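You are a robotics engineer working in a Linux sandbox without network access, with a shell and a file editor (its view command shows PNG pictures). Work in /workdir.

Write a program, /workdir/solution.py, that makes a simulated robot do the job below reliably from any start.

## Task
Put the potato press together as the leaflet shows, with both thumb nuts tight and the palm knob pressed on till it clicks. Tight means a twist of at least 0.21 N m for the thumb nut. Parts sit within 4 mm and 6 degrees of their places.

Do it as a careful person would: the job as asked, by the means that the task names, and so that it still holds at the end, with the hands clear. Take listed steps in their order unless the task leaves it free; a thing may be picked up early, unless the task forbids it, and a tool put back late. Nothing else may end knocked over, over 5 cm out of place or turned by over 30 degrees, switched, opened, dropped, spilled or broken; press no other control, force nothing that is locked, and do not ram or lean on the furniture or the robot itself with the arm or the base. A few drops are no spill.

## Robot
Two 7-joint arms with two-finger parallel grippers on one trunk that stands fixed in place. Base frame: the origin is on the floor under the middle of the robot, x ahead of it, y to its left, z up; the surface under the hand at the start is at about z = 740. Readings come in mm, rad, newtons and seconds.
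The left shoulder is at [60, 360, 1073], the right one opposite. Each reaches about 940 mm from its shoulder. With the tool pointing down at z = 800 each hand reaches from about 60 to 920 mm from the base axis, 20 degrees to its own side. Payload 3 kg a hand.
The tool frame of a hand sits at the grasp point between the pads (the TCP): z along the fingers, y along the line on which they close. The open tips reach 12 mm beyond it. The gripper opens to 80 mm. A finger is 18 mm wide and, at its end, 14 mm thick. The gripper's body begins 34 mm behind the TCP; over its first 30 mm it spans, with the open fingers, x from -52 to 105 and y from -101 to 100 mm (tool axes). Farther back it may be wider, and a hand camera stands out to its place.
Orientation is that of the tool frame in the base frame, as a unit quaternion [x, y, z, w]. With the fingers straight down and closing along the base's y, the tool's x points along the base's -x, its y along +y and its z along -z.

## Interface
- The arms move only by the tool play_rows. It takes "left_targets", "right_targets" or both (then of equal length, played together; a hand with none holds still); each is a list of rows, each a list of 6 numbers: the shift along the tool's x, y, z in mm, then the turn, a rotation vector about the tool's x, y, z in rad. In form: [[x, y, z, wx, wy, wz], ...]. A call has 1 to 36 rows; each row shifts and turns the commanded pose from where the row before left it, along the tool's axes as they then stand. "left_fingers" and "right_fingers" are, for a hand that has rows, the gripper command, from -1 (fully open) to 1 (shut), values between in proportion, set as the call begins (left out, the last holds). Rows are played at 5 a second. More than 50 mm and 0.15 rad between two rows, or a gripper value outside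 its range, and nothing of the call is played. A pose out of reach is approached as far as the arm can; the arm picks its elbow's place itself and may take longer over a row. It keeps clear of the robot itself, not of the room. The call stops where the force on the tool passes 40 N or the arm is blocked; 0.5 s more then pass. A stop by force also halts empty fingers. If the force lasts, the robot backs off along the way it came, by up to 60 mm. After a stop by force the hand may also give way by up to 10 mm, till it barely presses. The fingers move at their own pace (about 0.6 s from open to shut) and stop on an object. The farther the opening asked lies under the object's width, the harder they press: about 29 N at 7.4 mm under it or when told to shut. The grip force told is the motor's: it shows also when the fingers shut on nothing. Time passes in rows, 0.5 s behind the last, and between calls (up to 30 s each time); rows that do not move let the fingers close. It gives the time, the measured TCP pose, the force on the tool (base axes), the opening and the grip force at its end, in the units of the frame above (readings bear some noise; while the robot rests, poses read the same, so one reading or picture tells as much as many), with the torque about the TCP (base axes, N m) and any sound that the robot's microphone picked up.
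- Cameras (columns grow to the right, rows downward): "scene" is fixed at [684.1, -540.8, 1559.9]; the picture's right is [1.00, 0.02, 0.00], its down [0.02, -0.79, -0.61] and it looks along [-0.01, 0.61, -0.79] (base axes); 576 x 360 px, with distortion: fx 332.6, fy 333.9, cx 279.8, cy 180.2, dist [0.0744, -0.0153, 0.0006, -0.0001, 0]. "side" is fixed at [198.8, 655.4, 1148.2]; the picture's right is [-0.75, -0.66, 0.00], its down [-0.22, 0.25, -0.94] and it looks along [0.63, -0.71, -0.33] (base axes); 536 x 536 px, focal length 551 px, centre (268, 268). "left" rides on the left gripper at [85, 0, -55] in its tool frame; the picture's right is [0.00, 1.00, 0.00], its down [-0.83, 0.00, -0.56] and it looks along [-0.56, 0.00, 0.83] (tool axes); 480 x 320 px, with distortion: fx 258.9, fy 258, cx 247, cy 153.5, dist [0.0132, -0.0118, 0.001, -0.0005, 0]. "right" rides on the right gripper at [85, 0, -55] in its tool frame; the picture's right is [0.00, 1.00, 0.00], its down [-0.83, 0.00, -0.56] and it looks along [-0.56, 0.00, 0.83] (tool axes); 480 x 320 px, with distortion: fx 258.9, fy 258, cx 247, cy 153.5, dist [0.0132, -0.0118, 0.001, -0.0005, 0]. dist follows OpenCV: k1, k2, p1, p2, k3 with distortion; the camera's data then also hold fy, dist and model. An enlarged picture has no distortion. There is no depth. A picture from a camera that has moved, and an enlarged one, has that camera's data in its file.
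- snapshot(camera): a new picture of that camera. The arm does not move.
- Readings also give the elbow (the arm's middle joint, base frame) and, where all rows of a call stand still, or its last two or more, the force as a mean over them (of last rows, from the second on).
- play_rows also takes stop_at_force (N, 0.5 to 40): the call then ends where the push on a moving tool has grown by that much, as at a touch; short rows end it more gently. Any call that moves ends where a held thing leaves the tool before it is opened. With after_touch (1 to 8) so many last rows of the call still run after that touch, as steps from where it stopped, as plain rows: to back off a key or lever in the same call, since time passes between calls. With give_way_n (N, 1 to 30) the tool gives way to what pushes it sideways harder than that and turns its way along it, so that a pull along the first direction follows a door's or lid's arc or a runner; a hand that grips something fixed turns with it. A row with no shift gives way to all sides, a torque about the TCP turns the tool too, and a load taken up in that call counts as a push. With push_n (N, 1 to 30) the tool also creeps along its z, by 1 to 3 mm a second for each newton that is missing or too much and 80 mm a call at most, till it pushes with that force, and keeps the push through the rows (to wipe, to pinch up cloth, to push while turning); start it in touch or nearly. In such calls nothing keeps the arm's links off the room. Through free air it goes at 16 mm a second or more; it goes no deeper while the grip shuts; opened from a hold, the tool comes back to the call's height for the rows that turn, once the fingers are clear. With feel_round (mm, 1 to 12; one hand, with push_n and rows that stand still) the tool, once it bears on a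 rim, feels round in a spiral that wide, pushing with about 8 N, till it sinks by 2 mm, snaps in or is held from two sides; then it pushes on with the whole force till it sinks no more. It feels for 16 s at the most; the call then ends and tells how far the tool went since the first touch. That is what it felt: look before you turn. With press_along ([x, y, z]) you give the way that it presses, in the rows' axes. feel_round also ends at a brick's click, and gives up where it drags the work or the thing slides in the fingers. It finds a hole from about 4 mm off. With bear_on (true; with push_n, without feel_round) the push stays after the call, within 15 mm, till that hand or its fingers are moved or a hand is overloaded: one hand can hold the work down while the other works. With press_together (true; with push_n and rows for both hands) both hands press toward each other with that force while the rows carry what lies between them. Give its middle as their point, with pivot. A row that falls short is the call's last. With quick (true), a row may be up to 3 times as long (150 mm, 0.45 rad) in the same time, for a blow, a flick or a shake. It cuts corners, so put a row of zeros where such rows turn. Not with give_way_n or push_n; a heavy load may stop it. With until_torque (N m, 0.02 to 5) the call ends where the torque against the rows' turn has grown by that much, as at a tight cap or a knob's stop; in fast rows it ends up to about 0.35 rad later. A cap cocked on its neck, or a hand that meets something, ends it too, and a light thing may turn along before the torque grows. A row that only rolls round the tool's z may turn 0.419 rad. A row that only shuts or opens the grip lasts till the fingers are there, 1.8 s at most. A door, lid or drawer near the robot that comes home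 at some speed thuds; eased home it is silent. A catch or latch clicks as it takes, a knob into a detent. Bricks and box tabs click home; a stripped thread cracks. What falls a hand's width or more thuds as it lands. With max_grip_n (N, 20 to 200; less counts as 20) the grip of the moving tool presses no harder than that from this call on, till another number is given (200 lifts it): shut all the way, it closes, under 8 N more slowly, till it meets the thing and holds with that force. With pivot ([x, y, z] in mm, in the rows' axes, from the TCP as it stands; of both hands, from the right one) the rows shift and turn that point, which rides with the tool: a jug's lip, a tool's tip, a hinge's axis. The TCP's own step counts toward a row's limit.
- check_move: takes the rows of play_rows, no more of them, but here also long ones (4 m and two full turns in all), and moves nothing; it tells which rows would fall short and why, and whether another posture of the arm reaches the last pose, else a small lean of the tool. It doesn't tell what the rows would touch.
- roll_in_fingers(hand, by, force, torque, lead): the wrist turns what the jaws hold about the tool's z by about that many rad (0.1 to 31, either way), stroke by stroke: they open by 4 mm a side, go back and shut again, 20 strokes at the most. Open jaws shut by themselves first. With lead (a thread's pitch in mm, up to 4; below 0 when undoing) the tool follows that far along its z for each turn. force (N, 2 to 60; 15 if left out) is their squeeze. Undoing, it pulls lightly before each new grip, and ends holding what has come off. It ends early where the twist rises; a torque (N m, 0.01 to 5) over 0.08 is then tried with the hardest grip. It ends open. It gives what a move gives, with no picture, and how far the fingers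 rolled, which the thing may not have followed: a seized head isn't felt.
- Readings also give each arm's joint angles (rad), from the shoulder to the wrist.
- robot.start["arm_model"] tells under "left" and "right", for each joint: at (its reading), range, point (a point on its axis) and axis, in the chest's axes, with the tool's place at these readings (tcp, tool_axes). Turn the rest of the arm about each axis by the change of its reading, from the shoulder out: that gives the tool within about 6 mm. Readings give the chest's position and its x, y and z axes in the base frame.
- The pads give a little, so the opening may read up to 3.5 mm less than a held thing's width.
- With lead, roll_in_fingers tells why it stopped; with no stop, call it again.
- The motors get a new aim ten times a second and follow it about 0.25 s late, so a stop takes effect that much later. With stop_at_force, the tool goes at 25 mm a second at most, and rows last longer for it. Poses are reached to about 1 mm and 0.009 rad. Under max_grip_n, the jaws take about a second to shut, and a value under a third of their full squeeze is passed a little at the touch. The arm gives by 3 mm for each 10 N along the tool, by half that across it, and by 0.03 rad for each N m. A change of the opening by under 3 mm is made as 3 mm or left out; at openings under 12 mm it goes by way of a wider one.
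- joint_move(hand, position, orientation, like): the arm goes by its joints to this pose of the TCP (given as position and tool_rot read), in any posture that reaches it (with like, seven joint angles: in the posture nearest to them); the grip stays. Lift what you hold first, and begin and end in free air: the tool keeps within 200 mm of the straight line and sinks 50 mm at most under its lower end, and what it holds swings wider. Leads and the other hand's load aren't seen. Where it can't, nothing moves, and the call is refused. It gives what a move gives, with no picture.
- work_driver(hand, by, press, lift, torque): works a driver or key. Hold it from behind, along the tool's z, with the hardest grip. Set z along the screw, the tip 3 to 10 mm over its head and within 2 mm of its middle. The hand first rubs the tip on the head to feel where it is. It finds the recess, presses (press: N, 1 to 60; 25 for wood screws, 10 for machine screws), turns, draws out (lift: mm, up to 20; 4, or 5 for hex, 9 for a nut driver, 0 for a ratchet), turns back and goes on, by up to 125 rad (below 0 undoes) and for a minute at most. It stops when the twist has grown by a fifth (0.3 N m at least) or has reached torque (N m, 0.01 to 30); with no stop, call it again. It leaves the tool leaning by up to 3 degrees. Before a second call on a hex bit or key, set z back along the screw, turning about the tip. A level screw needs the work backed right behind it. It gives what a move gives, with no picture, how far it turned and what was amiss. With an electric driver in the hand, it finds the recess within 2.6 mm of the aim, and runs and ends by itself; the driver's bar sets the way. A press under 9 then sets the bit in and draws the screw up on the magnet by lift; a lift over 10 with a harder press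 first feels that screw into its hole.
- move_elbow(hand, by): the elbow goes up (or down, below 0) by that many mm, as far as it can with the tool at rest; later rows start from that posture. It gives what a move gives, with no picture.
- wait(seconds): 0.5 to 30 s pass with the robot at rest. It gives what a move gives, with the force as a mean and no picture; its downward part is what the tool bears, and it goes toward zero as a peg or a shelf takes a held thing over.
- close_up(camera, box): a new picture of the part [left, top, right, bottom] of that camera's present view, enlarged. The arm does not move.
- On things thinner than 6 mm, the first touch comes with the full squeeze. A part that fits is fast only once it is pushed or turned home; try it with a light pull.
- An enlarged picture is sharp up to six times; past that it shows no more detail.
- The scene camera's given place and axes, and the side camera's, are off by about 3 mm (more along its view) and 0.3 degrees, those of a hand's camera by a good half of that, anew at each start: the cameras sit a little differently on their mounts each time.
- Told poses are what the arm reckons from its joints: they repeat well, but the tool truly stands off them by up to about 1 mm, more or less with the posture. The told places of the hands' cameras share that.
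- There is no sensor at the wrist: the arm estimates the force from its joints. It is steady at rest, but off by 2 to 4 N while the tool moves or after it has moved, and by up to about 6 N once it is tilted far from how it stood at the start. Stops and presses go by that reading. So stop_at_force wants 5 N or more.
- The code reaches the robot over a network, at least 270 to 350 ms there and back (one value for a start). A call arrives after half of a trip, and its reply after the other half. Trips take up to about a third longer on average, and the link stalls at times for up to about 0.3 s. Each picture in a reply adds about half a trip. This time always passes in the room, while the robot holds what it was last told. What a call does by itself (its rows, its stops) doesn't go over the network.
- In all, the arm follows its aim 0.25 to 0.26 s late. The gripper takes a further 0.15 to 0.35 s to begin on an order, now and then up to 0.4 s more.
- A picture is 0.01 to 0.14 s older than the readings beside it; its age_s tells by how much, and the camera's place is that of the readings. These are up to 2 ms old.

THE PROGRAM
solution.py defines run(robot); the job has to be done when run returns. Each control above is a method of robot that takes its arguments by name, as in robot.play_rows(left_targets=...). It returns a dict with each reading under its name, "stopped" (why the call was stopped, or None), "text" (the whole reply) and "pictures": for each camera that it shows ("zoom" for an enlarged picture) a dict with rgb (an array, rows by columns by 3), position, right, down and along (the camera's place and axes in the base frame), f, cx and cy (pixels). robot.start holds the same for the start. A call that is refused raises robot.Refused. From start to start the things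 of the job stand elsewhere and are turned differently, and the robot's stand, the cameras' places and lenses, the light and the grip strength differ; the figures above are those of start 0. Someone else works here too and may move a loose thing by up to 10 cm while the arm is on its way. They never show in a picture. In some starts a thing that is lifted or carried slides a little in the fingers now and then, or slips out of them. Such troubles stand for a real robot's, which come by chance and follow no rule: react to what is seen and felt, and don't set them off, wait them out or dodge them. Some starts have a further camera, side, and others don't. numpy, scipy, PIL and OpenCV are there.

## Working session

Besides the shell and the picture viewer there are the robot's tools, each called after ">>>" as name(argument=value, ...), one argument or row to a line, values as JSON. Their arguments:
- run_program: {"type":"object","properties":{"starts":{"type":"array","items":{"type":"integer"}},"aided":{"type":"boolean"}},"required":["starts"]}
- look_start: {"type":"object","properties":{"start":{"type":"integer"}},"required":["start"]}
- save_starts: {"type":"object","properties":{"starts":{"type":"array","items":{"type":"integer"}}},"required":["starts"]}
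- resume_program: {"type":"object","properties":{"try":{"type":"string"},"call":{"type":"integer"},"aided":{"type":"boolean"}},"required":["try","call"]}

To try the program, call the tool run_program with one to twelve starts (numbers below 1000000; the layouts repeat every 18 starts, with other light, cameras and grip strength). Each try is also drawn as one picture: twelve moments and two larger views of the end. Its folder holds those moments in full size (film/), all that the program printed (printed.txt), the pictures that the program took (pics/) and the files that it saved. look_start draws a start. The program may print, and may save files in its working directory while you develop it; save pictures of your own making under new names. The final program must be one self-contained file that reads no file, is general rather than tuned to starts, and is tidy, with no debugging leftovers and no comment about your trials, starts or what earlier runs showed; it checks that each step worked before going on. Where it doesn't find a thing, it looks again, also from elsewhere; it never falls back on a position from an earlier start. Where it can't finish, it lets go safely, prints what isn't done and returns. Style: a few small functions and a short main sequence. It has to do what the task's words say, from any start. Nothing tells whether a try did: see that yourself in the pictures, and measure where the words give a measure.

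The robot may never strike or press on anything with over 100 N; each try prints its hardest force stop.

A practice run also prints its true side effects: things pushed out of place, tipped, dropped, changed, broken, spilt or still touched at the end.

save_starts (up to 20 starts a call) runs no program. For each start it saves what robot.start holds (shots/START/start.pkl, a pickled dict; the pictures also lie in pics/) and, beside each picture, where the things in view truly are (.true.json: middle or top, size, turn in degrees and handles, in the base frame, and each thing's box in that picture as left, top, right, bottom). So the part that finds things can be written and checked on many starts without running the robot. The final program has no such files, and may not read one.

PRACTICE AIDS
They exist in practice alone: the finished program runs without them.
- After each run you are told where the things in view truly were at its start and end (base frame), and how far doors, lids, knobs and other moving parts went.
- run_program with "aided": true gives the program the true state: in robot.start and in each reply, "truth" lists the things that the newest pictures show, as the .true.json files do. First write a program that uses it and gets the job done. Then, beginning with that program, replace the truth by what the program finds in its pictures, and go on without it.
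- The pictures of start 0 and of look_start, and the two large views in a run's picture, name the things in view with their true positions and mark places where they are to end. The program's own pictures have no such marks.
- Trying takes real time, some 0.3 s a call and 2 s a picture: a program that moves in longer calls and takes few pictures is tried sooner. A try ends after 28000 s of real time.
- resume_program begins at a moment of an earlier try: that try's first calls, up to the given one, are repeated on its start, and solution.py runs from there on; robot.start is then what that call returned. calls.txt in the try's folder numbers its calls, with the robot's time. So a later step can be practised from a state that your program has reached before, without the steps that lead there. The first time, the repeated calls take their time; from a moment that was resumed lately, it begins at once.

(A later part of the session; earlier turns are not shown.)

```bash
cd /workdir && cat dev/p2_vision.py dev/p3_arm.py
```

```text
# ---------------------------------------------------------------- seeing

def camera_pose(picture):
    axes = np.c_[picture["right"], picture["down"], picture["along"]]
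    return pose(picture["position"], Rotation.from_matrix(axes).as_rotvec())


def edge_field(image):
    """Each pixel's edge as a vector at twice its angle; its length nears 1 at a clear edge."""
    image = cv2.GaussianBlur(image, (0, 0), 0.9)
    gx, gy = (cv2.Sobel(image, -1, *axis, scale=1 / 8) for axis in ((1, 0), (0, 1)))
    xx, yy, xy = (gx * gx).sum(2), (gy * gy).sum(2), (gx * gy).sum(2)
    faint = (0.035 * (image.mean(2) + 30)) ** 2
    return np.dstack([xx - yy, 2 * xy]) / (xx + yy + faint)[..., None]


def sample(image, pixels, mode=cv2.INTER_LINEAR):
    flat = pixels.reshape(len(pixels), -1, 2).astype(np.float32)
    return cv2.remap(image, flat, None, mode).reshape(*pixels.shape[:-1], -1)


class View:
    """A picture of a hand's camera, with the poses of the camera and the tool."""

    def __init__(self, picture, camera, tool, opening):
        self.picture, self.camera, self.tool, self.opening = picture, camera, tool, opening
        self.rgb = picture["rgb"].astype(np.float32)
        self.smooth = cv2.GaussianBlur(self.rgb, (0, 0), 0.8)
        self.field = edge_field(self.rgb)

    def pixels(self, points, camera=None):
        p = self.picture
        local = apply(inv(self.camera if camera is None else camera), points)
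        depth = np.maximum(local[..., 2], 1)
        x, y = local[..., 0] / depth, local[..., 1] / depth
        k1, k2, p1, p2, _ = p.get("dist", [0] * 5)
        r2 = np.minimum(x * x + y * y, 3)
        gain = 1 + k1 * r2 + k2 * r2 * r2
        x, y = x * gain + 2 * p1 * x * y + p2 * (r2 + 2 * x * x), y * gain + 2 * p2 * x * y + p1 * (r2 + 2 * y * y)
        return np.stack([p["cx"] + p["f"] * x, p["cy"] + p.get("fy", p["f"]) * y], -1) - 0.5

    def covers(self, others):
        return [(self.tool, hand_solids(self.opening)[:6])] + [(t.pose, t.shape.solids) for t in others]

    def shows(self, points, others=()):
        """Which points lie in the picture and behind neither the fingers nor the other things."""
        pixels = self.pixels(points)
        seen = ((pixels > 3) & (pixels < np.array(self.rgb.shape[1::-1]) - 4)).all(1)
        for frame, solids in self.covers(others):
            back = inv(frame)
            seen &= ~hidden(apply(back, points), apply(back, self.camera[:3, 3]), solids,
                            0.7 if frame is self.tool else -0.4)
        return seen

    def open_pixels(self, others):
        """A mask that is 0 on the picture's border, the fingers and the other things, and 1 elsewhere."""
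        mask = np.zeros(self.rgb.shape[:2], np.float32)
        mask[2:-2, 2:-2] = 1
        for frame, solids in self.covers(others):
            for solid in solids:
                points = apply(frame, skin((solid,)))
                pixels = self.pixels(points[apply(inv(self.camera), points)[:, 2] > 20])
                if len(pixels):
                    cv2.fillConvexPoly(mask, cv2.convexHull(pixels.round().astype(np.int32)), 0)
        return cv2.erode(mask, np.ones((3, 3)))

    def trace(self, shape, at, others=()):
        """The visible edge points of a part (own frame), their pixels and the edges' normals."""
        points, tangents = outline(shape, apply(inv(at), self.camera[:3, 3]))
        seen = self.shows(apply(at, points), others)
        points, tangents = points[seen], tangents[seen]
        pixels = self.pixels(apply(at, points))
        along = self.pixels(apply(at, points + 0.1 * tangents)) - pixels
        return points, pixels, along[:, ::-1] * (-1, 1) / (norm(along, axis=1, keepdims=True) + 1e-9)

    def nearest_edges(self, pixels, normals, reach):
        """The best edge within reach along each normal, and a weight for its clearness."""
        steps = np.arange(-reach - 1, reach + 1.01, 0.5)
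        strip = pixels[:, None] + steps[:, None] * normals[:, None]
        aside = 1.5 * normals[:, None, ::-1] * (1, -1)
        profile = sum(sample(self.smooth, strip + k * aside, cv2.INTER_CUBIC) for k in (-1, 0, 1)) / 3
        rise = norm(profile[:, 2:] - profile[:, :-2], axis=2)
        before, here, after, steps = rise[:, :-2], rise[:, 1:-1], rise[:, 2:], steps[2:-2]
        merit = (here >= before) * (here > after) * np.sqrt(here) * np.exp(-0.7 * (steps / reach) ** 2)
        best = np.arange(len(pixels)), merit.argmax(1)
        bend = np.minimum(before[best] - 2 * here[best] + after[best], -1e-6)
        offset = steps[best[1]] + np.clip(0.25 * (before[best] - after[best]) / bend, -0.5, 0.5)
        return pixels + offset[:, None] * normals, (merit[best] > 0) * here[best] ** 2 / (here[best] ** 2 + 25)


def support(shape, at, views, others=(), shifts=np.eye(4)[None]):
    """How well the pictures' edges agree with the part at each pose at @ shift, from 0 to 1."""
    total, count = np.zeros(len(shifts)), 0
    for view in views:
        points, _, normals = view.trace(shape, at, others)
        if len(points):
            doubled = np.c_[normals[:, 0] ** 2 - normals[:, 1] ** 2, 2 * normals.prod(1)]
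            total += (sample(view.field, view.pixels(apply(at @ shifts, points))) * doubled).sum((1, 2))
            count += len(points)
    return total / max(count, 30)


def search(shape, at, views, ranges, others):
    """The best pose in a grid round the given one; ranges are x, y, z (mm), tip and turn (rad)."""
    step = 3 * min(norm(view.camera[:3, 3] - at[:3, 3]) / view.picture["f"] for view in views)
    size = np.abs(skin(shape.solids) - (0, 0, shape.grip)).max()
    x, y, z, tips, turns = (np.linspace(-half, half, 2 * min(round(half / stride), 20) + 1) * (half > stride / 2)
                            for half, stride in zip(ranges, (step, step, step, 2 * step / size, step / size)))
    shifts = np.tile(np.eye(4), (len(x) * len(y) * len(z), 1, 1))
    shifts[:, :3, 3] = list(product(x, y, z))
    best = (-1, at)
    for tip, turn in product(tips, turns[:1] * 0 if shape.round else turns):
        turned = at @ up(shape.grip) @ pose(turn=(0, tip, turn)) @ up(-shape.grip)
        scores = support(shape, turned, views, others, shifts)
        if scores.max() > best[0]:
            best = scores.max(), turned @ shifts[scores.argmax()]
    return best[1]


def fit(shape, at, views, spread, others=(), lens=False, reaches=(4, 3, 2, 2, 1.5)):
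    """Draws the part's outline onto the pictures' edges.

    spread tells how far each shift (mm) and turn (rad) of the part may be off. With lens, the
    camera's place on its mount is fitted too. Returns the pose and that correction.
    """
    spread = np.array([*spread, *([3, 3, 3, 0.003, 0.003, 0.003] if lens else [])], float)
    pivot = up(shape.grip)

    def poses(values):
        step = np.r_[values * spread, np.zeros(6)]
        return at @ pivot @ pose(step[:3], step[3:6]) @ inv(pivot), pose(step[6:9], step[9:12])

    def misses(values):
        part, mount = poses(values)
        return np.concatenate([((view.pixels(apply(part, points), camera @ mount) - found) * normals).sum(1)
                               for view, camera, points, normals, found, _ in matches])

    values, cameras = np.zeros(len(spread)), [view.camera for view in views]
    for reach in reaches:
        matches = []
        for view, camera in zip(views, cameras):
            points, pixels, normals = view.trace(shape, poses(values)[0], others)
            if len(points):
                matches.append((view, camera, points, normals, *view.nearest_edges(pixels, normals, reach)))
        if not matches:
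            break
        miss, clearness = misses(values), np.concatenate([m[-1] for m in matches])
        slopes = np.array([misses(values + 1e-3 * axis) - miss for axis in np.eye(len(values))]).T * 1e3
        step = np.zeros(len(values))
        for _ in range(6):
            weights = 0.5 * clearness / (1 + ((miss + slopes @ step) / (0.3 * reach)) ** 2)
            step = -np.linalg.solve(slopes.T * weights @ slopes + np.eye(len(values)),
                                    slopes.T * weights @ miss + values)
        values = values + step
        for view, camera in zip(views, cameras):
            view.camera = camera @ poses(values)[1]
    return poses(values)


def locate(shape, at, views, ranges, spread, others=()):
    """A part's pose near the given one, and how well the pictures support it."""
    at = fit(shape, search(shape, at, views, ranges, others), views, spread, others)[0]
    return at, support(shape, at, views, others)[0]


CELL = 1.5
GRID = np.dstack(np.meshgrid(np.arange(470, 1020, CELL), np.arange(-420, 560, CELL)))
ON_TABLE = (5, 5, 0.01, 1e-4, 1e-4, 0.1)


def plan_field(views, masks, height):
    """The mean edge field of the pictures, laid onto a level plane over the table."""
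    grid = np.dstack([GRID, np.full(GRID.shape[:2], TABLE + height)])
    total, count = 0, 0.5
    for view, mask in zip(views, masks):
        pixels = view.pixels(grid)
        seen = sample(mask, pixels)
        total, count = total + edge_field(sample(view.rgb, pixels)) * seen, count + seen
    return total / count


def guesses(shape, rest, views, masks, number=5):
    """The poses on the table at which the pictures best show the edges of a thing's level face."""
    height = apply(rest, (0, 0, shape.face))[2]
    points, tangents = outline(shape, apply(inv(rest), (0, 0, 1e4)))
    level = np.abs(apply(rest, points)[:, 2] - height) < 2
    field, half = plan_field(views, masks, height), int(norm(points[level, :2], axis=1).max() / CELL) + 2
    turns = (0,) if shape.round else range(-130, -50) if shape is LEAFLET else range(0, 180, 2)
    scores = []
    for turn in turns:
        placed = spin(turn) @ rest
        cells = np.round(apply(placed, points[level])[:, 1::-1] / CELL).astype(int) + half
        tx, ty, _ = placed[:3, :3] @ tangents[level].T
        kernel = np.zeros((2 * half + 1, 2 * half + 1, 2), np.float32)
        np.add.at(kernel, tuple(cells.T), np.c_[ty * ty - tx * tx, -2 * tx * ty])
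        scores.append(sum(cv2.filter2D(field[..., k], -1, kernel[..., k], borderType=cv2.BORDER_CONSTANT)
                          for k in (0, 1)))
    best, which = np.max(scores, 0), np.argmax(scores, 0)
    peaks = sorted(map(tuple, np.argwhere(best == maximum_filter(best, max(15, half)))), key=lambda c: -best[c])
    return [pose((*GRID[cell], TABLE)) @ spin(turns[which[cell]]) @ rest for cell in peaks[:number]]


def find(wanted, views, known, least):
    """As many of the wanted shapes as the pictures show on the table, beside the known things."""
    finds, masks = [], [view.open_pixels(known) for view in views]
    for shape in dict.fromkeys(wanted):
        ranges, spread = (7, 7, 0, 0, 0.02), ON_TABLE
        if shape is LEAFLET:
            ranges, spread = (30, 3, 0, 0, 0), (10, 3, 3, 0.01, 0.01, 0.01)
        finds += [(shape, *locate(shape, at, views, ranges, spread, known))
                  for rest in rests(shape) for at in guesses(shape, rest, views, masks)]
    found = []
    for shape, at, score in sorted(finds, key=lambda entry: -entry[2]):
        thing = Thing(shape, at)
        missing = wanted.count(shape) > sum(t.shape is shape for t in found)
        if missing and score > least and not any(thing.overlaps(t) or t.overlaps(thing) for t in known + found):
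            found.append(thing)
            thing.score = score  # dbg
    return found


# ---------------------------------------------------------------- moving

DOWN = lean(180)    # fingers straight down, the camera on the robot's side
STILL = [0.0] * 6
SAFE = TABLE + 225  # the empty hand travels this high


class Setback(Exception):
    """A step did not work out."""


class Arm:
    def __init__(self, robot, side):
        self.robot, self.side, self.sign = robot, side, 1 if side == "left" else -1
        self.shoulder = np.array(robot.start["arm_model"][side]["point"][0]) + robot.start["chest position"]
        self.reply = robot.start
        self.aim = self.tool
        self.wide = robot.start["pictures"][side]
        self.mount = inv(self.tool) @ camera_pose(self.wide)
        self.lens, self.calibrated = np.eye(4), False
        self.home = pose((430, 420 * self.sign, 1060)) @ DOWN

    def read(self, name):
        return self.reply[f"{self.side}_{name}"]

    @property
    def tool(self):
        return pose(self.read("position"), Rotation.from_quat(self.read("tool_rot")).as_rotvec())

    @property
    def opening(self):
        return self.read("gripper_width")

    def twist(self, tool):
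        """The tool's heading in degrees, unwrapped so that the last joint stays in its range."""
        out = tool[:3, 3] - self.shoulder
        bearing = np.degrees(np.arctan2(out[1], out[0]))
        return bearing + self.sign * ((self.sign * (heading(tool) - bearing) + 225) % 360 - 225)

    def strain(self, tool):
        """A small number for an easy posture, infinity for one out of reach."""
        flange = tool[:3, 3] - 207 * tool[:3, 2] - self.shoulder
        along = flange @ tool[:3, 2]
        stretch = np.hypot(along, norm(flange - along * tool[:3, 2]) - 88)
        roll = self.sign * (self.twist(tool) - np.degrees(np.arctan2(flange[1], flange[0])))
        if stretch > 712 or not -195 < roll < 105:
            return np.inf
        return abs(roll + 20) / 60 + max(0, stretch - 670) / 12

    def rows_to(self, start, goal, stride):
        """Rows along a straight line that begin and end gently."""
        swing = self.twist(goal) - self.twist(start)
        rest = turn_of(inv(spin(swing) @ start) @ goal)
        shift = goal[:3, 3] - start[:3, 3]
        count = int(np.ceil(1.5 * max(norm(shift) / stride, (abs(np.radians(swing)) + norm(rest)) / 0.145, 0.1)))
        rows, last = [], start
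        for share in np.arange(1, count + 1) / count:
            share = share * share * (3 - 2 * share)
            now = spin(swing * share) @ start @ pose(turn=rest * share)
            now[:3, 3] = start[:3, 3] + shift * share
            step, last = inv(last) @ now, now
            rows.append([*step[:3, 3].tolist(), *turn_of(step).tolist()])
        return rows

    def play(self, rows, opening=None, **options):
        if opening is not None:
            options[f"{self.side}_fingers"] = float(np.clip(1 - opening / 40, -1, 1))
        self.reply = self.robot.play_rows(**{f"{self.side}_targets": rows}, **options)
        return self.reply["stopped"]

    def move(self, *goals, stride=48, rest=1, **options):
        """Goes through the poses; tells whether it got there without a stop."""
        rows = [row for a, b in zip((self.aim, *goals), goals) for row in self.rows_to(a, b, stride) + [STILL]]
        rows += [STILL] * (rest - 1)
        for first in range(0, len(rows), 36):
            if self.play(rows[first:first + 36], **options):
                self.aim = self.tool
                return False
        miss = inv(goals[-1]) @ self.tool
        if norm(miss[:3, 3]) > 4 or norm(turn_of(miss)) > 0.04:
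            print('   SHORT', goals[-1][:3, 3].round(1), miss[:3, 3].round(1), turn_of(miss).round(3))  # dbg
            self.aim = self.tool
            return False
        self.aim = goals[-1] @ pose(0.4 * miss[:3, 3], 0.3 * turn_of(miss))
        return True

    def go(self, *goals, **options):
        if not self.move(*goals, **options) and (self.reply["stopped"] or not self.move(goals[-1], **options)):
            raise Setback(f"the {self.side} arm was stopped: {self.reply['stopped']}")

    def hover(self, goal):
        """Goes to a pose and takes out what it misses sideways."""
        for _ in range(4):
            self.go(goal, rest=2)
            if norm(self.tool[:2, 3] - goal[:2, 3]) < 0.35:
                break

    def travel(self, goal, height, **options):
        """Goes up to the height, across, and down to the goal."""
        height = max(height, goal[2, 3])
        way = [up(max(0, height - self.aim[2, 3])) @ self.aim, up(height - goal[2, 3]) @ goal, goal]
        self.go(*way, **options)

    def park(self):
        """Goes out of the way, into a posture with the elbow up and every joint well inside its range."""
        self.move(up(max(1, SAFE + 45 - self.aim[2, 3])) @ self.aim)
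        self.reply = self.robot.joint_move(hand=self.side, position=self.home[:3, 3].tolist(),
                                           orientation=[0, 1, 0, 0], like=[0, -0.4, 0, 2.5, 0, 1, 0])
        self.aim = self.tool

    def overlook(self, target, turn=0, height=235):
        """A pose within reach from which the camera looks down on the target."""
        out = target[:2] - self.shoulder[:2]
        facing = pose((*target[:2], TABLE), (0, 0, np.arctan2(out[1], out[0])))
        poses = [facing @ pose((-back, 0, height)) @ spin(turn) @ DOWN for back in range(60, 300, 10)]
        return next((tool for tool in poses if self.strain(tool) < np.inf), poses[-1])

    def look_from(self, tool, points=None):
        self.travel(tool, SAFE, rest=3, opening=80)
        return self.look(points)

    def press(self, force, **options):
        """Pushes straight down with this force."""
        self.play([STILL] * 15, push_n=force, press_along=(-self.tool[2, :3]).tolist(), **options)
        self.aim = self.tool

    def fingers(self, opening, **options):
        self.play([STILL] * 4, opening, **options)

    def look(self, points=None):
        """A new picture; given points, it is enlarged to show just them."""
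        if points is None:
            picture = self.robot.snapshot(camera=self.side)["pictures"][self.side]
        else:
            size = np.array(self.wide["rgb"].shape[1::-1])
            pixels = np.clip(View(self.wide, self.tool @ self.mount @ self.lens, None, 0).pixels(points), 0, size)
            half = size / 2 * np.clip(((np.ptp(pixels, axis=0) + 24) / size).max(), 1 / 5, 0.97)
            middle = np.clip((pixels.min(0) + pixels.max(0)) / 2, half, size - half)
            box = np.r_[middle - half, middle + half].round().astype(int).tolist()
            picture = self.robot.close_up(camera=self.side, box=box)["pictures"]["zoom"]
        camera = camera_pose(picture)
        return View(picture, camera @ self.lens, camera @ inv(self.mount), self.opening)


def clearance(tool, opening, points):
    """The least distance between the hand and the points, or between its body and the table."""
    local = apply(inv(tool), points)
    local = local[np.abs(local).max(1) < 170]
    least = 30.0
    for index, s in enumerate(hand_solids(opening)):
        middle, half = np.array([s.x, s.y, (s.z0 + s.z1) / 2]), np.array([s.rx, s.ry, (s.z1 - s.z0) / 2])
        least = norm(np.maximum(np.abs(local - middle) - half, 0), axis=1).min(initial=least)
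        if index >= 6:
            least = min(least, apply(tool, middle)[2] - np.abs(tool[2, :3]) @ half - TABLE)
    return least
```

```bash
cd /workdir && cat dev/p4_job.py
```

```text
# ---------------------------------------------------------------- planning

@dataclass(frozen=True)
class Step:
    """Where a part goes on the base: x along it, then heights of the part's foot."""
    shape: Shape
    x: float
    seat: float
    entry: float        # where it begins to go on
    let_go: float
    slack: float = 3    # how far short of that it may stop
    push: bool = False  # a tight fit
    tilt: float = 36    # how far the hand may lean


STEPS = (*(Step(SLEEVE, x, 16, 170, 100, slack=36, tilt=48) for x in POSTS),
         Step(CUP, 0, 10, 16, 10),
         Step(CRADLE, 0, 58, 170, 58),
         Step(DISC, 0, 61, 74, 73),
         Step(TUBE, 0, 63, 70, 63),
         Step(PLUNGER, 0, 63, 123, 63, push=True),
         Step(BRIDGE, 0, 146, 178, 146),
         *(Step(NUT, x, 158, 170, 166, tilt=0) for x in POSTS),
         Step(RING, 0, 158, 178, 167),
         Step(KNOB, 0, 166, 178, 166, push=True, tilt=18))


@dataclass
class Plan:
    """How a hand takes a part from one pose to another; hold is the tool's pose in the part's frame."""
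    cost: float
    arm: Arm = None
    hold: np.ndarray = None
    start: np.ndarray = None
    goal: np.ndarray = None
    bias: np.ndarray = None     # what the picture of the held part gets wrong


def holds(shape, most):
    """Ways to hold a part, each with a cost for its tilt."""
    for tilt, turn in product(range(-most, most + 1, 6), shape.grip_turns):
        height = shape.grip + 8.5 + (0 if shape is DISC else min(abs(tilt) / 7, 3))
        yield up(height) @ spin(turn) @ lean(180 + tilt) @ up(-3.5), abs(tilt) / 8


def gap(shape):
    return min(80, shape.width + 14)


def poised(shape, tool):
    """The tool's pose with the finger tips just over the part."""
    return up(shape.height - shape.grip + 10) @ tool


def carry_height(hold):
    return TABLE + 200 + hold[2, 3]


def best_spin(arm, shape, at, hold, points, taking):
    """The easiest way to take a part from this pose or bring it there: its cost and the part's pose."""
    points = points[norm(points[:, :2] - at[:2, 3], axis=1) < 260]
    best = (np.inf, None)
    for turn in shape.spins:
        tool = at @ turn @ hold
        stops = [tool] if taking else [up(4) @ tool]
        strain = max(arm.strain(p) for p in (*stops, up(carry_height(hold) - tool[2, 3]) @ tool))
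        if strain < best[0]:
            room = min(clearance(p, gap(shape), points) for p in stops)
            if room > 2.5 and strain + 40 / room < best[0]:
                best = strain + 40 / room, at @ turn
    return best


def make_plan(arms, shape, start, goal, tilt, points):
    plans = [Plan(np.inf)]
    for arm, (hold, cost) in product(arms, holds(shape, tilt)):
        there, first = best_spin(arm, shape, start, hold, points, True)
        if there < np.inf:
            here, last = best_spin(arm, shape, goal, hold, points, False)
            plans.append(Plan(cost + there + here, arm, hold, first, last))
    return min(plans, key=lambda plan: plan.cost)


def free_spots(shape, points):
    """Places on the table between the arms, the roomiest first."""
    tree, spots = cKDTree(points[:, :2]), []
    for x, y in product(range(540, 701, 20), range(-200, 241, 20)):
        spot = pose((x, y, TABLE)) @ spin(90)
        room = tree.query(apply(spot, skin(shape.solids))[:, :2])[0].min()
        if room > 12:
            spots.append((min(room, 60) - abs(y) / 8, spot))
    return [spot for _, spot in sorted(spots, key=lambda s: -s[0])]


# ---------------------------------------------------------------- the job

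class Job:
    def __init__(self, robot):
        self.robot = robot
        self.arms = [Arm(robot, "right"), Arm(robot, "left")]
        self.base = None
        self.fitted = []
        self.loose = []     # all that lies on the table beside the base

    def others(self, thing=None):
        return [t for t in (self.base, *self.fitted, *self.loose) if t is not thing]

    def obstacles(self, thing):
        """Points on the other things, and in the room beneath them."""
        points = np.concatenate([t.points for t in self.others(thing) if not (thing.shape, t.shape) == (DISC, REST)])
        above = points[points[:, 2] > TABLE + 45] - (0, 0, TABLE)
        return np.concatenate([points, *(above * (1, 1, share) + (0, 0, TABLE) for share in (0.25, 0.5, 0.75))])

    def take_turn(self, arm):
        """Sends the other arm out of the way, and lets this one unwind if its elbow has swung out."""
        for each in self.arms:
            if (abs(each.read("joint angles")[2]) > 0.5 if each is arm
                    else norm(each.aim[:3, 3] - each.home[:3, 3]) > 20):
                each.park()

    def set_base(self, at):
        self.base.pose = at
        for thing in self.fitted:
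            thing.pose = at @ thing.seat

    def find_base(self, views):
        if self.base and support(BASE, self.base.pose, views, self.fitted)[0] > 0.35:
            return
        found = find([BASE], views, [], 0.35)
        if not found:
            raise Setback("the base is not to be seen")
        self.base = self.base or found[0]
        self.set_base(min((found[0].pose @ turn for turn in BASE.spins), key=lambda at: norm(at - self.base.pose)))

    def calibrate(self, arm, views):
        """Finds how the hand's camera sits on its mount, from pictures of the base."""
        views += [arm.look_from(arm.overlook(self.base.pose[:3, 3], turn)) for turn in (-80, 0, 80)]
        at = locate(BASE, self.base.pose, views[-3:], (5, 5, 0, 0, 0.02), ON_TABLE)[0]
        at, lens = fit(BASE, at, views, ON_TABLE, lens=True, reaches=(8, 6, 4, 3, 2, 2, 1.5))
        print('lens', arm.side, lens[:3, 3].round(2), (turn_of(lens) * 1e3).round(1), at[:3, 3].round(2), heading(at).round(2), support(BASE, at, views).round(2))  # dbg
        arm.lens, arm.calibrated = arm.lens @ lens, True
        self.set_base(at)

    def survey(self, turn):
        """Looks the table over with both hands and notes where the things are."""
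        views = []
        for arm in self.arms:
            self.take_turn(arm)
            own = [arm.look_from(pose((x, y * arm.sign, TABLE + 270)) @ spin(turn) @ DOWN)
                   for x, y in ((540, 360), (720, 360), (720, 120), (540, 120))]
            if not arm.calibrated:
                self.find_base(own)
                self.calibrate(arm, own)
            views += own
        self.find_base(views)
        self.loose = [t for t in self.loose if t.shape is REST]
        for late, least in (((DISC, RING, PLUNGER), 0.6), ((), 0.4)):
            wanted = [LEAFLET] + [t.shape for t in self.loose if t.shape is REST] + [step.shape for step in STEPS]
            for thing in self.fitted + self.loose:
                wanted.remove(thing.shape)
            self.loose += find([shape for shape in wanted if shape not in late], views, self.others(), least)
        print('survey', ' '.join(f"{t.shape.name.split()[-1]} {t.pose[:2, 3].round()} {getattr(t, 'score', 0):.2f}" for t in self.loose))  # dbg
        _keep('survey', views)  # dbg
        self.loose += [Thing(REST, up(-REST.face) @ t.pose) for t in self.loose
                       if t.shape is DISC and t.pose[2, 3] > TABLE + 10]

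    def plan(self, thing, start, step):
        goal = self.base.pose @ pose((step.x, 0, step.let_go))
        return make_plan(self.arms, thing.shape, start, goal, step.tilt, self.obstacles(thing))

    def bring_nearer(self, thing, step):
        """Moves a part to where a hand can take it on to its place."""
        points = self.obstacles(thing)
        for spot in free_spots(thing.shape, points)[:25]:
            if self.plan(thing, spot, step).arm:
                plan = make_plan(self.arms, thing.shape, thing.pose, spot, 48, points)
                if plan.arm:
                    print('   relay', spot[:3, 3])  # dbg
                    self.pick(thing, plan)
                    return self.put_down(thing, plan)
        raise Setback(f"no hand can take the {thing.shape.name}")

    def pick(self, thing, plan):
        arm, shape, others = plan.arm, thing.shape, self.others(thing)
        print('   pick', arm.side, (plan.start @ plan.hold)[:3, 3].round(1), heading(plan.start @ plan.hold).round(), 'tilt', np.degrees(np.arcsin(plan.hold[2, 0])).round(), 'cost', round(plan.cost, 1))  # dbg
        self.take_turn(arm)
        view = arm.look_from(poised(shape, plan.start @ plan.hold), np.r_[thing.points - 6, thing.points + 6])
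        at, score = locate(shape, plan.start, [view], (9, 9, 0, 0, 0.05), ON_TABLE, others)
        print('   seen', (at[:3, 3] - thing.pose[:3, 3]).round(2), score.round(2), np.round(arm.read('joint angles'), 1))  # dbg
        if score < 0.4:
            raise Setback(f"the {shape.name} is not where it was")
        thing.pose = at
        arm.go(poised(shape, at @ plan.hold), opening=gap(shape), rest=2)
        arm.move(at @ plan.hold, stop_at_force=8)
        if arm.tool[2, 3] > (at @ plan.hold)[2, 3] + 4:
            raise Setback(f"the fingers met something over the {shape.name}")
        arm.fingers(max(0, shape.width - shape.squeeze))
        grip = inv(arm.tool) @ at
        grip[1, 3] = 0
        view = self.show_load(thing, arm, inv(grip))
        at, score = locate(shape, view.tool @ grip, [view], (2, 2, 0, 0, 0), (2, 2, 0.2, 1e-4, 1e-4, 0.02))
        plan.hold = inv(at) @ view.tool
        plan.bias = inv(self.measure_load(shape, at, view)[0]) @ at
        print('   grip', arm.opening, arm.read('finger_force'), (inv(view.tool @ grip) @ at)[:3, 3].round(2), score.round(2), 'bias', plan.bias[:3, 3].round(1), np.degrees(turn_of(plan.bias)).round(1))  # dbg
        if score < 0.3:
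            raise Setback(f"the {shape.name} is badly gripped")

    def show_load(self, thing, arm, hold):
        if abs(arm.opening - thing.shape.width + 1.5) > 3.5:
            raise Setback(f"the {thing.shape.name} is not in the hand")
        thing.pose = arm.tool @ inv(hold)
        return arm.look(np.r_[thing.points - 3, thing.points + 3])

    def measure_load(self, shape, expected, view):
        across = np.abs((inv(expected) @ view.tool)[:3, 1])
        spread = (*(2 - across), 0.02, 0.02, 1e-4 if shape.round else 0.03)
        return locate(shape, expected, [view], (*(5 - 3.5 * across), 0.08, 0), spread)

    def look_at_load(self, thing, plan):
        """Checks that the part is in the hand, and measures how it has moved there since it was gripped."""
        view = self.show_load(thing, plan.arm, plan.hold)
        expected = view.tool @ inv(plan.hold)
        at, score = self.measure_load(thing.shape, expected, view)
        thing.pose = at @ plan.bias
        moved = inv(expected) @ thing.pose  # dbg
        print('   held', moved[:3, 3].round(2), np.degrees(turn_of(moved)).round(1), score.round(2), plan.arm.opening, _true(self, thing))  # dbg
        if score < 0.25:
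            raise Setback(f"the {thing.shape.name} has shifted in the hand")
        plan.hold = inv(thing.pose) @ view.tool

    def put_down(self, thing, plan):
        arm = plan.arm
        arm.travel(up(25) @ plan.goal @ plan.hold, carry_height(plan.hold), rest=2)
        self.look_at_load(thing, plan)
        arm.move(up(-2) @ plan.goal @ plan.hold, stop_at_force=6)
        arm.fingers(gap(thing.shape))
        thing.pose = plan.goal

    def look_at_base(self, arm, step):
        """Measures the base anew with the camera that measured the load."""
        spots = [(step.x + i, j, z) for i in (-9, 9) for j in (-9, 9) for z in (135, 180)]
        if step.x == 0 and step.entry < 178:
            spots = [(i, j, z) for i in (-75, 75) for j in (-30, 30) for z in (15, 170)]
        views = [arm.look(), arm.look(apply(self.base.pose, spots))]
        at, score = locate(BASE, self.base.pose, views, (2, 2, 0, 0, 0), (1.5, 1.5, 0.5, 0.002, 0.002, 0.01),
                           self.others(self.base))
        print('   base', at[:3, 3].round(2), heading(at).round(2), slope(at).round(2), score.round(2))  # dbg
        if score < 0.25:
            raise Setback("the base is not where it was")
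        self.set_base(at)

    def insert(self, thing, plan, step):
        """Lines the held part up over its place and lowers it."""
        arm, place = plan.arm, inv(self.base.pose) @ plan.goal

        def tool_at(height):
            return self.base.pose @ up(height - step.let_go) @ place @ plan.hold

        aside = pose((0, 0 if thing.shape.round else 35, 0))
        for attempt in range(3):
            height = max(step.entry + 25, 190 - plan.hold[2, 3])
            arm.travel(tool_at(height) @ aside, carry_height(plan.hold), rest=2)
            self.look_at_load(thing, plan)
            self.look_at_base(arm, step)
            arm.go(tool_at(height))
            arm.hover(tool_at(step.entry + 4))
            for force in (28,) if step.push else (8, 14):
                arm.move(tool_at(step.let_go - (30 if step.push else 1.5)), stop_at_force=force)
                print('   down', apply(inv(self.base.pose), (arm.tool @ inv(plan.hold))[:3, 3]).round(1), arm.read('wrist_force'), _extra(arm.reply))  # dbg
                if arm.tool[2, 3] < tool_at(step.let_go + step.slack)[2, 3]:
                    return
            if attempt:
                arm.press(15, feel_round=4)
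                print('   feel', apply(inv(self.base.pose), (arm.tool @ inv(plan.hold))[:3, 3]).round(1), arm.read('wrist_force'), _extra(arm.reply))  # dbg
                if arm.tool[2, 3] < tool_at(step.let_go + step.slack)[2, 3]:
                    return
        raise Setback(f"the {thing.shape.name} does not go on")

    def tighten(self, arm):
        for _ in range(6):
            arm.reply = self.robot.roll_in_fingers(hand=arm.side, by=25, force=15, torque=0.35, lead=1.25)
            print('   roll', arm.read('position'), arm.read('ft_torque'), arm.opening, _extra(arm.reply))  # dbg
            arm.aim = arm.tool
            if arm.reply["stopped"]:
                return
        raise Setback("the thumb nut does not get tight")

    def seated(self, arm, thing, step):
        """Whether the pictures show the part in its place."""
        others = self.others(thing)
        thing.pose = self.base.pose @ pose((step.x, 0, step.seat))
        views = []
        for turn in (0, 50, -50):
            views.append(arm.look_from(arm.overlook(thing.pose[:3, 3], turn), np.r_[thing.points - 8, thing.points + 8]))
            at, score = locate(thing.shape, thing.pose, views, (1.5, 1.5, 8, 0, 0), (1, 1, 3, 0.03, 0.03, 0.01), others)
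            off = inv(thing.pose) @ at
            print('   check', off[:3, 3].round(1), slope(off).round(1), score.round(2), _true(self, thing))  # dbg
            if score > 0.3 and norm(off[:3, 3]) < 3 and slope(off) < 4:
                return True
        return False

    def fit_part(self, step):
        things = [t for t in self.loose if t.shape is step.shape]
        if not things:
            raise Setback(f"the {step.shape.name} is not to be seen")
        plan, thing = min(((self.plan(t, t.pose, step), t) for t in things), key=lambda option: option[0].cost)
        if not plan.arm:
            self.bring_nearer(thing, step)
            plan = self.plan(thing, thing.pose, step)
        arm = plan.arm
        self.pick(thing, plan)
        self.insert(thing, plan, step)
        if step.shape is NUT:
            self.tighten(arm)
        arm.fingers(min(80, step.shape.width + 10))
        print('   let go', _extra(arm.reply))  # dbg
        arm.go(up(max(30, SAFE - arm.aim[2, 3])) @ arm.aim)
        if not self.seated(arm, thing, step):
            raise Setback(f"the {step.shape.name} is not in its place")
        thing.seat = pose((step.x, 0, step.seat))
        self.loose.remove(thing)
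        self.fitted.append(thing)

    def let_go(self):
        for arm in self.arms:
            arm.fingers(80)
            arm.move(up(max(1, SAFE - arm.aim[2, 3])) @ arm.aim)

    def do(self, step):
        for turn in (0, 35, -35):
            try:
                if turn or not self.base:
                    self.let_go()
                    self.survey(turn)
                return self.fit_part(step)
            except Setback as trouble:
                print(trouble)
                _trouble(self)  # dbg
        raise Setback(step.shape.name)


def run(robot):
    job = Job(robot)
    _resume(job)  # dbg
    try:
        for step in STEPS[len(job.fitted):]:
            _mark(job, step)  # dbg
            job.do(step)
        print("The potato press is put together.")
    except (Setback, robot.Refused):
        print("Not fitted:", ", ".join(step.shape.name for step in STEPS[len(job.fitted):]))
    job.let_go()
    job.take_turn(None)
```

```bash
cd /workdir && cat dev/debug_tail.py dev/last.sh dev/show.py dev/st.py dev/sv.py dev/det.py dev/plans.py dev/ed.py; nproc; free -g
```

```text
# ---- development only
import pickle as _pickle, traceback as _tb, base64 as _b64
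_LOG, _KEPT, _STATES, _NOW = [], [], [], {'time': 0, 'truth': None, 'calls': 0}
_Q = []
_fit0, _run0 = fit, run
_SH = {s.name: s for s in list(globals().values()) if isinstance(s, Shape)}
def _pack(views): return [(v.picture, v.camera, v.tool, v.opening) for v in views]
def fit(shape, at, views, spread, others=(), **kw):
    out = _fit0(shape, at, views, spread, others, **kw)
    if len(views) < 4:
        _LOG.append(dict(shape=shape.name, start=at, at=out[0], spread=spread, others=[(t.shape.name, t.pose) for t in others], views=_pack(views), time=_NOW['time']))
    return out
def _keep(tag, views): _KEPT.append((tag, _NOW['time'], _pack(views), _NOW['truth']))
def _extra(reply):
    return {k: (v[:70] if isinstance(v, str) else v) for k, v in reply.items() if v and k not in ('text', 'truth', 'pictures') and not k.startswith(('chest', 'left_', 'right_', 'left j', 'right j', 'stopped in'))}
def _true(job, thing):
    ts = [t for t in _NOW['truth'] or () if t['name'] == thing.shape.name]
    if not ts: return f"#{len(_LOG) - 1}"
    mid = thing.points.mean(0)
    t = min(ts, key=lambda t: norm(mid - t['centre']))
    return f"#{len(_LOG) - 1} true {(np.array(t['centre'][:2]) - thing.pose[:2, 3]).round().tolist()} z {t['foot_top_z'][0] - thing.pose[2, 3]:.0f} tilt {t['tilt']}"
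def _trouble(job):
    print('   !! at', _NOW, ) if 0 else print('   !! at', _NOW['time'], 'call', _NOW['calls'], [(a.side, a.tool[:3, 3].round().tolist(), a.opening, _extra(a.reply)) for a in job.arms])
    job.robot.wait(seconds=1)
    job.robot.snapshot(camera='scene')
    print('   !! truth', [(t['name'].split()[-1], t['centre'], t['tilt']) for t in _NOW['truth'] or () if 'rack' not in t['name']])
def _mark(job, step):
    print(step.shape.name, step.x, 'time', _NOW['time'], 'call', _NOW['calls'])
    if job.base:
        _STATES.append(dict(calls=_NOW['calls'], base=job.base.pose, fitted=[(t.shape.name, t.pose, t.seat) for t in job.fitted], loose=[(t.shape.name, t.pose) for t in job.loose],
                            arms=[(a.lens, a.aim, a.mount, {**a.wide, 'rgb': a.wide['rgb'].shape}) for a in job.arms]))
def _resume(job):
    if globals().get('_STATE'):
        s = _pickle.loads(_b64.b64decode(_STATE))
        _NOW['calls'] = s['calls']
        job.base = Thing(BASE, s['base'])
        job.fitted = [Thing(_SH[n], p, q) for n, p, q in s['fitted']]
        job.loose = [Thing(_SH[n], p) for n, p in s['loose']]
        for a, (lens, aim, mount, wide) in zip(job.arms, s['arms']):
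            a.lens, a.aim, a.mount, a.wide, a.calibrated = lens, aim, mount, {**wide, 'rgb': np.zeros(wide['rgb'], np.uint8)}, True
class _Spy:
    def __init__(self, robot): self._r = robot
    def __getattr__(self, name):
        f = getattr(self._r, name)
        if name in ('start', 'Refused'): return f
        def call(**kw):
            r = f(**kw)
            _NOW['calls'] += 1
            if "left_joint angles" in r: _Q.append((name, _NOW["calls"], r["time"], r["left_position"], r["right_position"], r["left_joint angles"], r["right_joint angles"]))
            _NOW['time'] = r.get('time', _NOW['time'])
            if r.get('pictures') and 'truth' in r: _NOW['truth'] = r['truth']
            if r.get('heard'): print('   HEARD', r['heard'], 'time', _NOW['time'], 'call', _NOW['calls'])
            return r
        return call
def run(robot):
    try:
        _run0(_Spy(robot))
    except Exception:
        _tb.print_exc()
    _pickle.dump(_LOG, open('fits.pkl', 'wb')); _pickle.dump(_KEPT, open('kept.pkl', 'wb')); _pickle.dump(_STATES, open('states.pkl', 'wb'))
    _pickle.dump(_Q, open("q.pkl", "wb"))
    print(' ' * 3000)
#!/bin/sh
# print the log of the newest run (or of the run given)
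d=${1:-$(ls -d /workdir/runs/* | tail -1)}
cut -c1-${W:-330} $d/printed.txt | grep -v '^ *$'
import sys,pickle,glob; sys.path.insert(0,'/workdir/dev')
import core; from core import *; from sheet import sheet
SH={s.name:s for s in vars(core).values() if isinstance(s,Shape)}
def load(run):
    F=pickle.load(open(glob.glob(f'/workdir/runs/{run}*')[0]+'/fits.pkl','rb'))
    return F
def views(f): return [View(*v) for v in f['views']]
def others(f): return [Thing(SH[n],p) for n,p in f['others']]
def draw(v,shape,at,oth=(),gain=None,col=(0,255,0)):
    im=cv2.resize(v.picture['rgb'],None,fx=2,fy=2,interpolation=cv2.INTER_CUBIC)
    im=np.clip(im*(gain or min(2,215/np.percentile(im,97))),0,255).astype(np.uint8)
    if shape is not None:
        for u in v.trace(shape,at,oth)[1]: cv2.circle(im,(int(round(u[0]*2+.5)),int(round(u[1]*2+.5))),2,col,-1)
    return im
if __name__=='__main__':
    F=load(sys.argv[1])
    if len(sys.argv)==2: print(' '.join(f"{i}:{f['shape'].split()[-1]}" for i,f in enumerate(F)))
    else:
        out=[]
        for a in sys.argv[2:]:
            i,_,j=a.partition('.'); f=F[int(i)]; v=views(f)[int(j or -1)]
            out.append((a+' '+f['shape'],draw(v,SH[f['shape']],f['at'],others(f))))
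        sheet(out,'/workdir/pics/a.png',4 if len(out)>6 else 3 if len(out)>4 else 2,1 if len(out)>6 else 1.2)
import sys,time; sys.path.insert(0,'/workdir/dev')
from show import *
class Fake:
    def __init__(s,n): s.start=pickle.load(open(f'/workdir/shots/{n%18}/start.pkl','rb'))
def state(run,k=-1):
    d=glob.glob(f'/workdir/runs/{run}*')[0]
    s=pickle.load(open(d+'/states.pkl','rb'))[k]
    job=Job(Fake(int(d.split('start')[-1].split('_')[0])))
    job.base=Thing(BASE,s['base']); job.fitted=[Thing(SH[n],p,q) for n,p,q in s['fitted']]; job.loose=[Thing(SH[n],p) for n,p in s['loose']]
    return job
import sys,json; sys.path.insert(0,'/workdir/dev')
from show import *
def survey(n):
    d=pickle.load(open(glob.glob(f'/workdir/runs/01[01]_start{n+18}')[0]+'/survey.pkl','rb'))
    return {s:[View(*v) for v in d[s]] for s in d}
def truth(n):
    T=json.load(open(f'/workdir/shots/{n}/pics/000_scene.true.json'))['things']
    for c in ('left','right','side'):
        try: T+=[t for t in json.load(open(f'/workdir/shots/{n}/pics/000_{c}.true.json'))['things'] if not any(u['centre']==t['centre'] for u in T)]
        except FileNotFoundError: pass
    return T
if __name__=='__main__':
    d=survey(int(sys.argv[1]))
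    sheet([(f'{s}{i}',v.picture['rgb']) for s in d for i,v in enumerate(d[s])],'/workdir/pics/a.png',4,1)
import sys,time; sys.path.insert(0,'/workdir/dev')
from sv import *
for n in map(int,sys.argv[1:]):
    d=survey(n); T=truth(n); t0=time.time()
    for side in d:
        base=find([BASE],d[side][:4],[],0.4)[0]
        base.pose,lens=fit(BASE,base.pose,d[side],ON_TABLE,lens=True,reaches=(8,6,4,3,2,2,1.5))
    vs=d['left']+d['right']
    want=[LEAFLET,SLEEVE,SLEEVE,CUP,CRADLE,DISC,TUBE,PLUNGER,BRIDGE,NUT,NUT,RING,KNOB]
    got=find([w for w in want if w not in (DISC,RING,PLUNGER)],vs,[base],0.6)
    for g in got: want.remove(g.shape)
    got+=find(want,vs,[base]+got,0.4)
    pickle.dump([(t.shape.name,t.pose) for t in [base]+got],open(f'/workdir/dev/layout{n}.pkl','wb'))
    print(n,len(got),' '.join(f"{g.shape.name.split()[-1]} {g.score*100:.0f}/"+(f"{min(norm(g.pose[:2,3]-t['centre'][:2]) for t in T if t['name']==g.shape.name):.0f}" if g.shape is not LEAFLET else f"{g.pose[:2,3].round()}") for g in got),f'{time.time()-t0:.0f}s')
import sys,time; sys.path.insert(0,'/workdir/dev')
from show import *
class Fake:
    def __init__(s,n): s.start=pickle.load(open(f'/workdir/shots/{n}/start.pkl','rb'))
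for n in map(int,sys.argv[1:]):
    t0=time.time()
    job=Job(Fake(n)); L=[Thing(SH[a],p) for a,p in pickle.load(open(f'/workdir/dev/layout{n}.pkl','rb'))]
    job.base,job.loose=L[0],L[1:]
    job.loose+=[Thing(REST,up(-20)@t.pose) for t in L if t.shape is DISC]
    s=''
    leaf=next(t for t in L if t.shape is LEAFLET).points
    def desc(plan,thing):
        a,b=plan.start@plan.hold,plan.goal@plan.hold; h=carry_height(plan.hold); p=up(h-a[2,3])@a; room=30
        for row in plan.arm.rows_to(p,up(h-b[2,3])@b,20):
            p=p@pose(row[:3],row[3:]); room=min(room,clearance(p,80,leaf),cKDTree(leaf).query(apply(p@inv(plan.hold),skin(thing.shape.solids)))[0].min())
        return f"{plan.arm.side[0]}{np.degrees(np.arcsin(plan.hold[2,0])):.0f}/{plan.cost:.0f}"+(f"!{room:.0f}" if room<25 else '')
    for step in STEPS:
        plan,thing=min(((job.plan(t,t.pose,step),t) for t in job.loose if t.shape is step.shape),key=lambda o:o[0].cost)
        s+=' '+step.shape.name.split()[-1][:3]+':'
        if not plan.arm:
            job.pick=lambda *a:None
            def put(thing,plan):
                global s
                s+=f"RELAY({desc(plan,thing)})"; thing.pose=plan.goal
            job.put_down=put
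            try: job.bring_nearer(thing,step); plan=job.plan(thing,thing.pose,step)
            except Setback: s+='FAIL'
        if plan.arm: s+=desc(plan,thing)
        thing.seat=pose((step.x,0,step.seat)); job.loose.remove(thing); job.fitted.append(thing); job.set_base(job.base.pose)
    print(n,s,f'{time.time()-t0:.0f}s')
def sub(path, a, b):
    path='/workdir/dev/'+{'1':'p1_shapes.py','2':'p2_vision.py','3':'p3_arm.py','4':'p4_job.py'}.get(str(path),str(path))
    s=open(path).read(); assert s.count(a)==1, (path,s.count(a),a); open(path,'w').write(s.replace(a,b))
def between(path, a, b, new):
    path='/workdir/dev/'+{'1':'p1_shapes.py','2':'p2_vision.py','3':'p3_arm.py','4':'p4_job.py'}.get(str(path),str(path))
    s=open(path).read(); i=s.index(a); j=s.index(b,i) if b else len(s); open(path,'w').write(s[:i]+new+s[j:])
2
               total        used        free      shared  buff/cache   available
Mem:               3           0           3           0           0           3
Swap:              0           0           0
```

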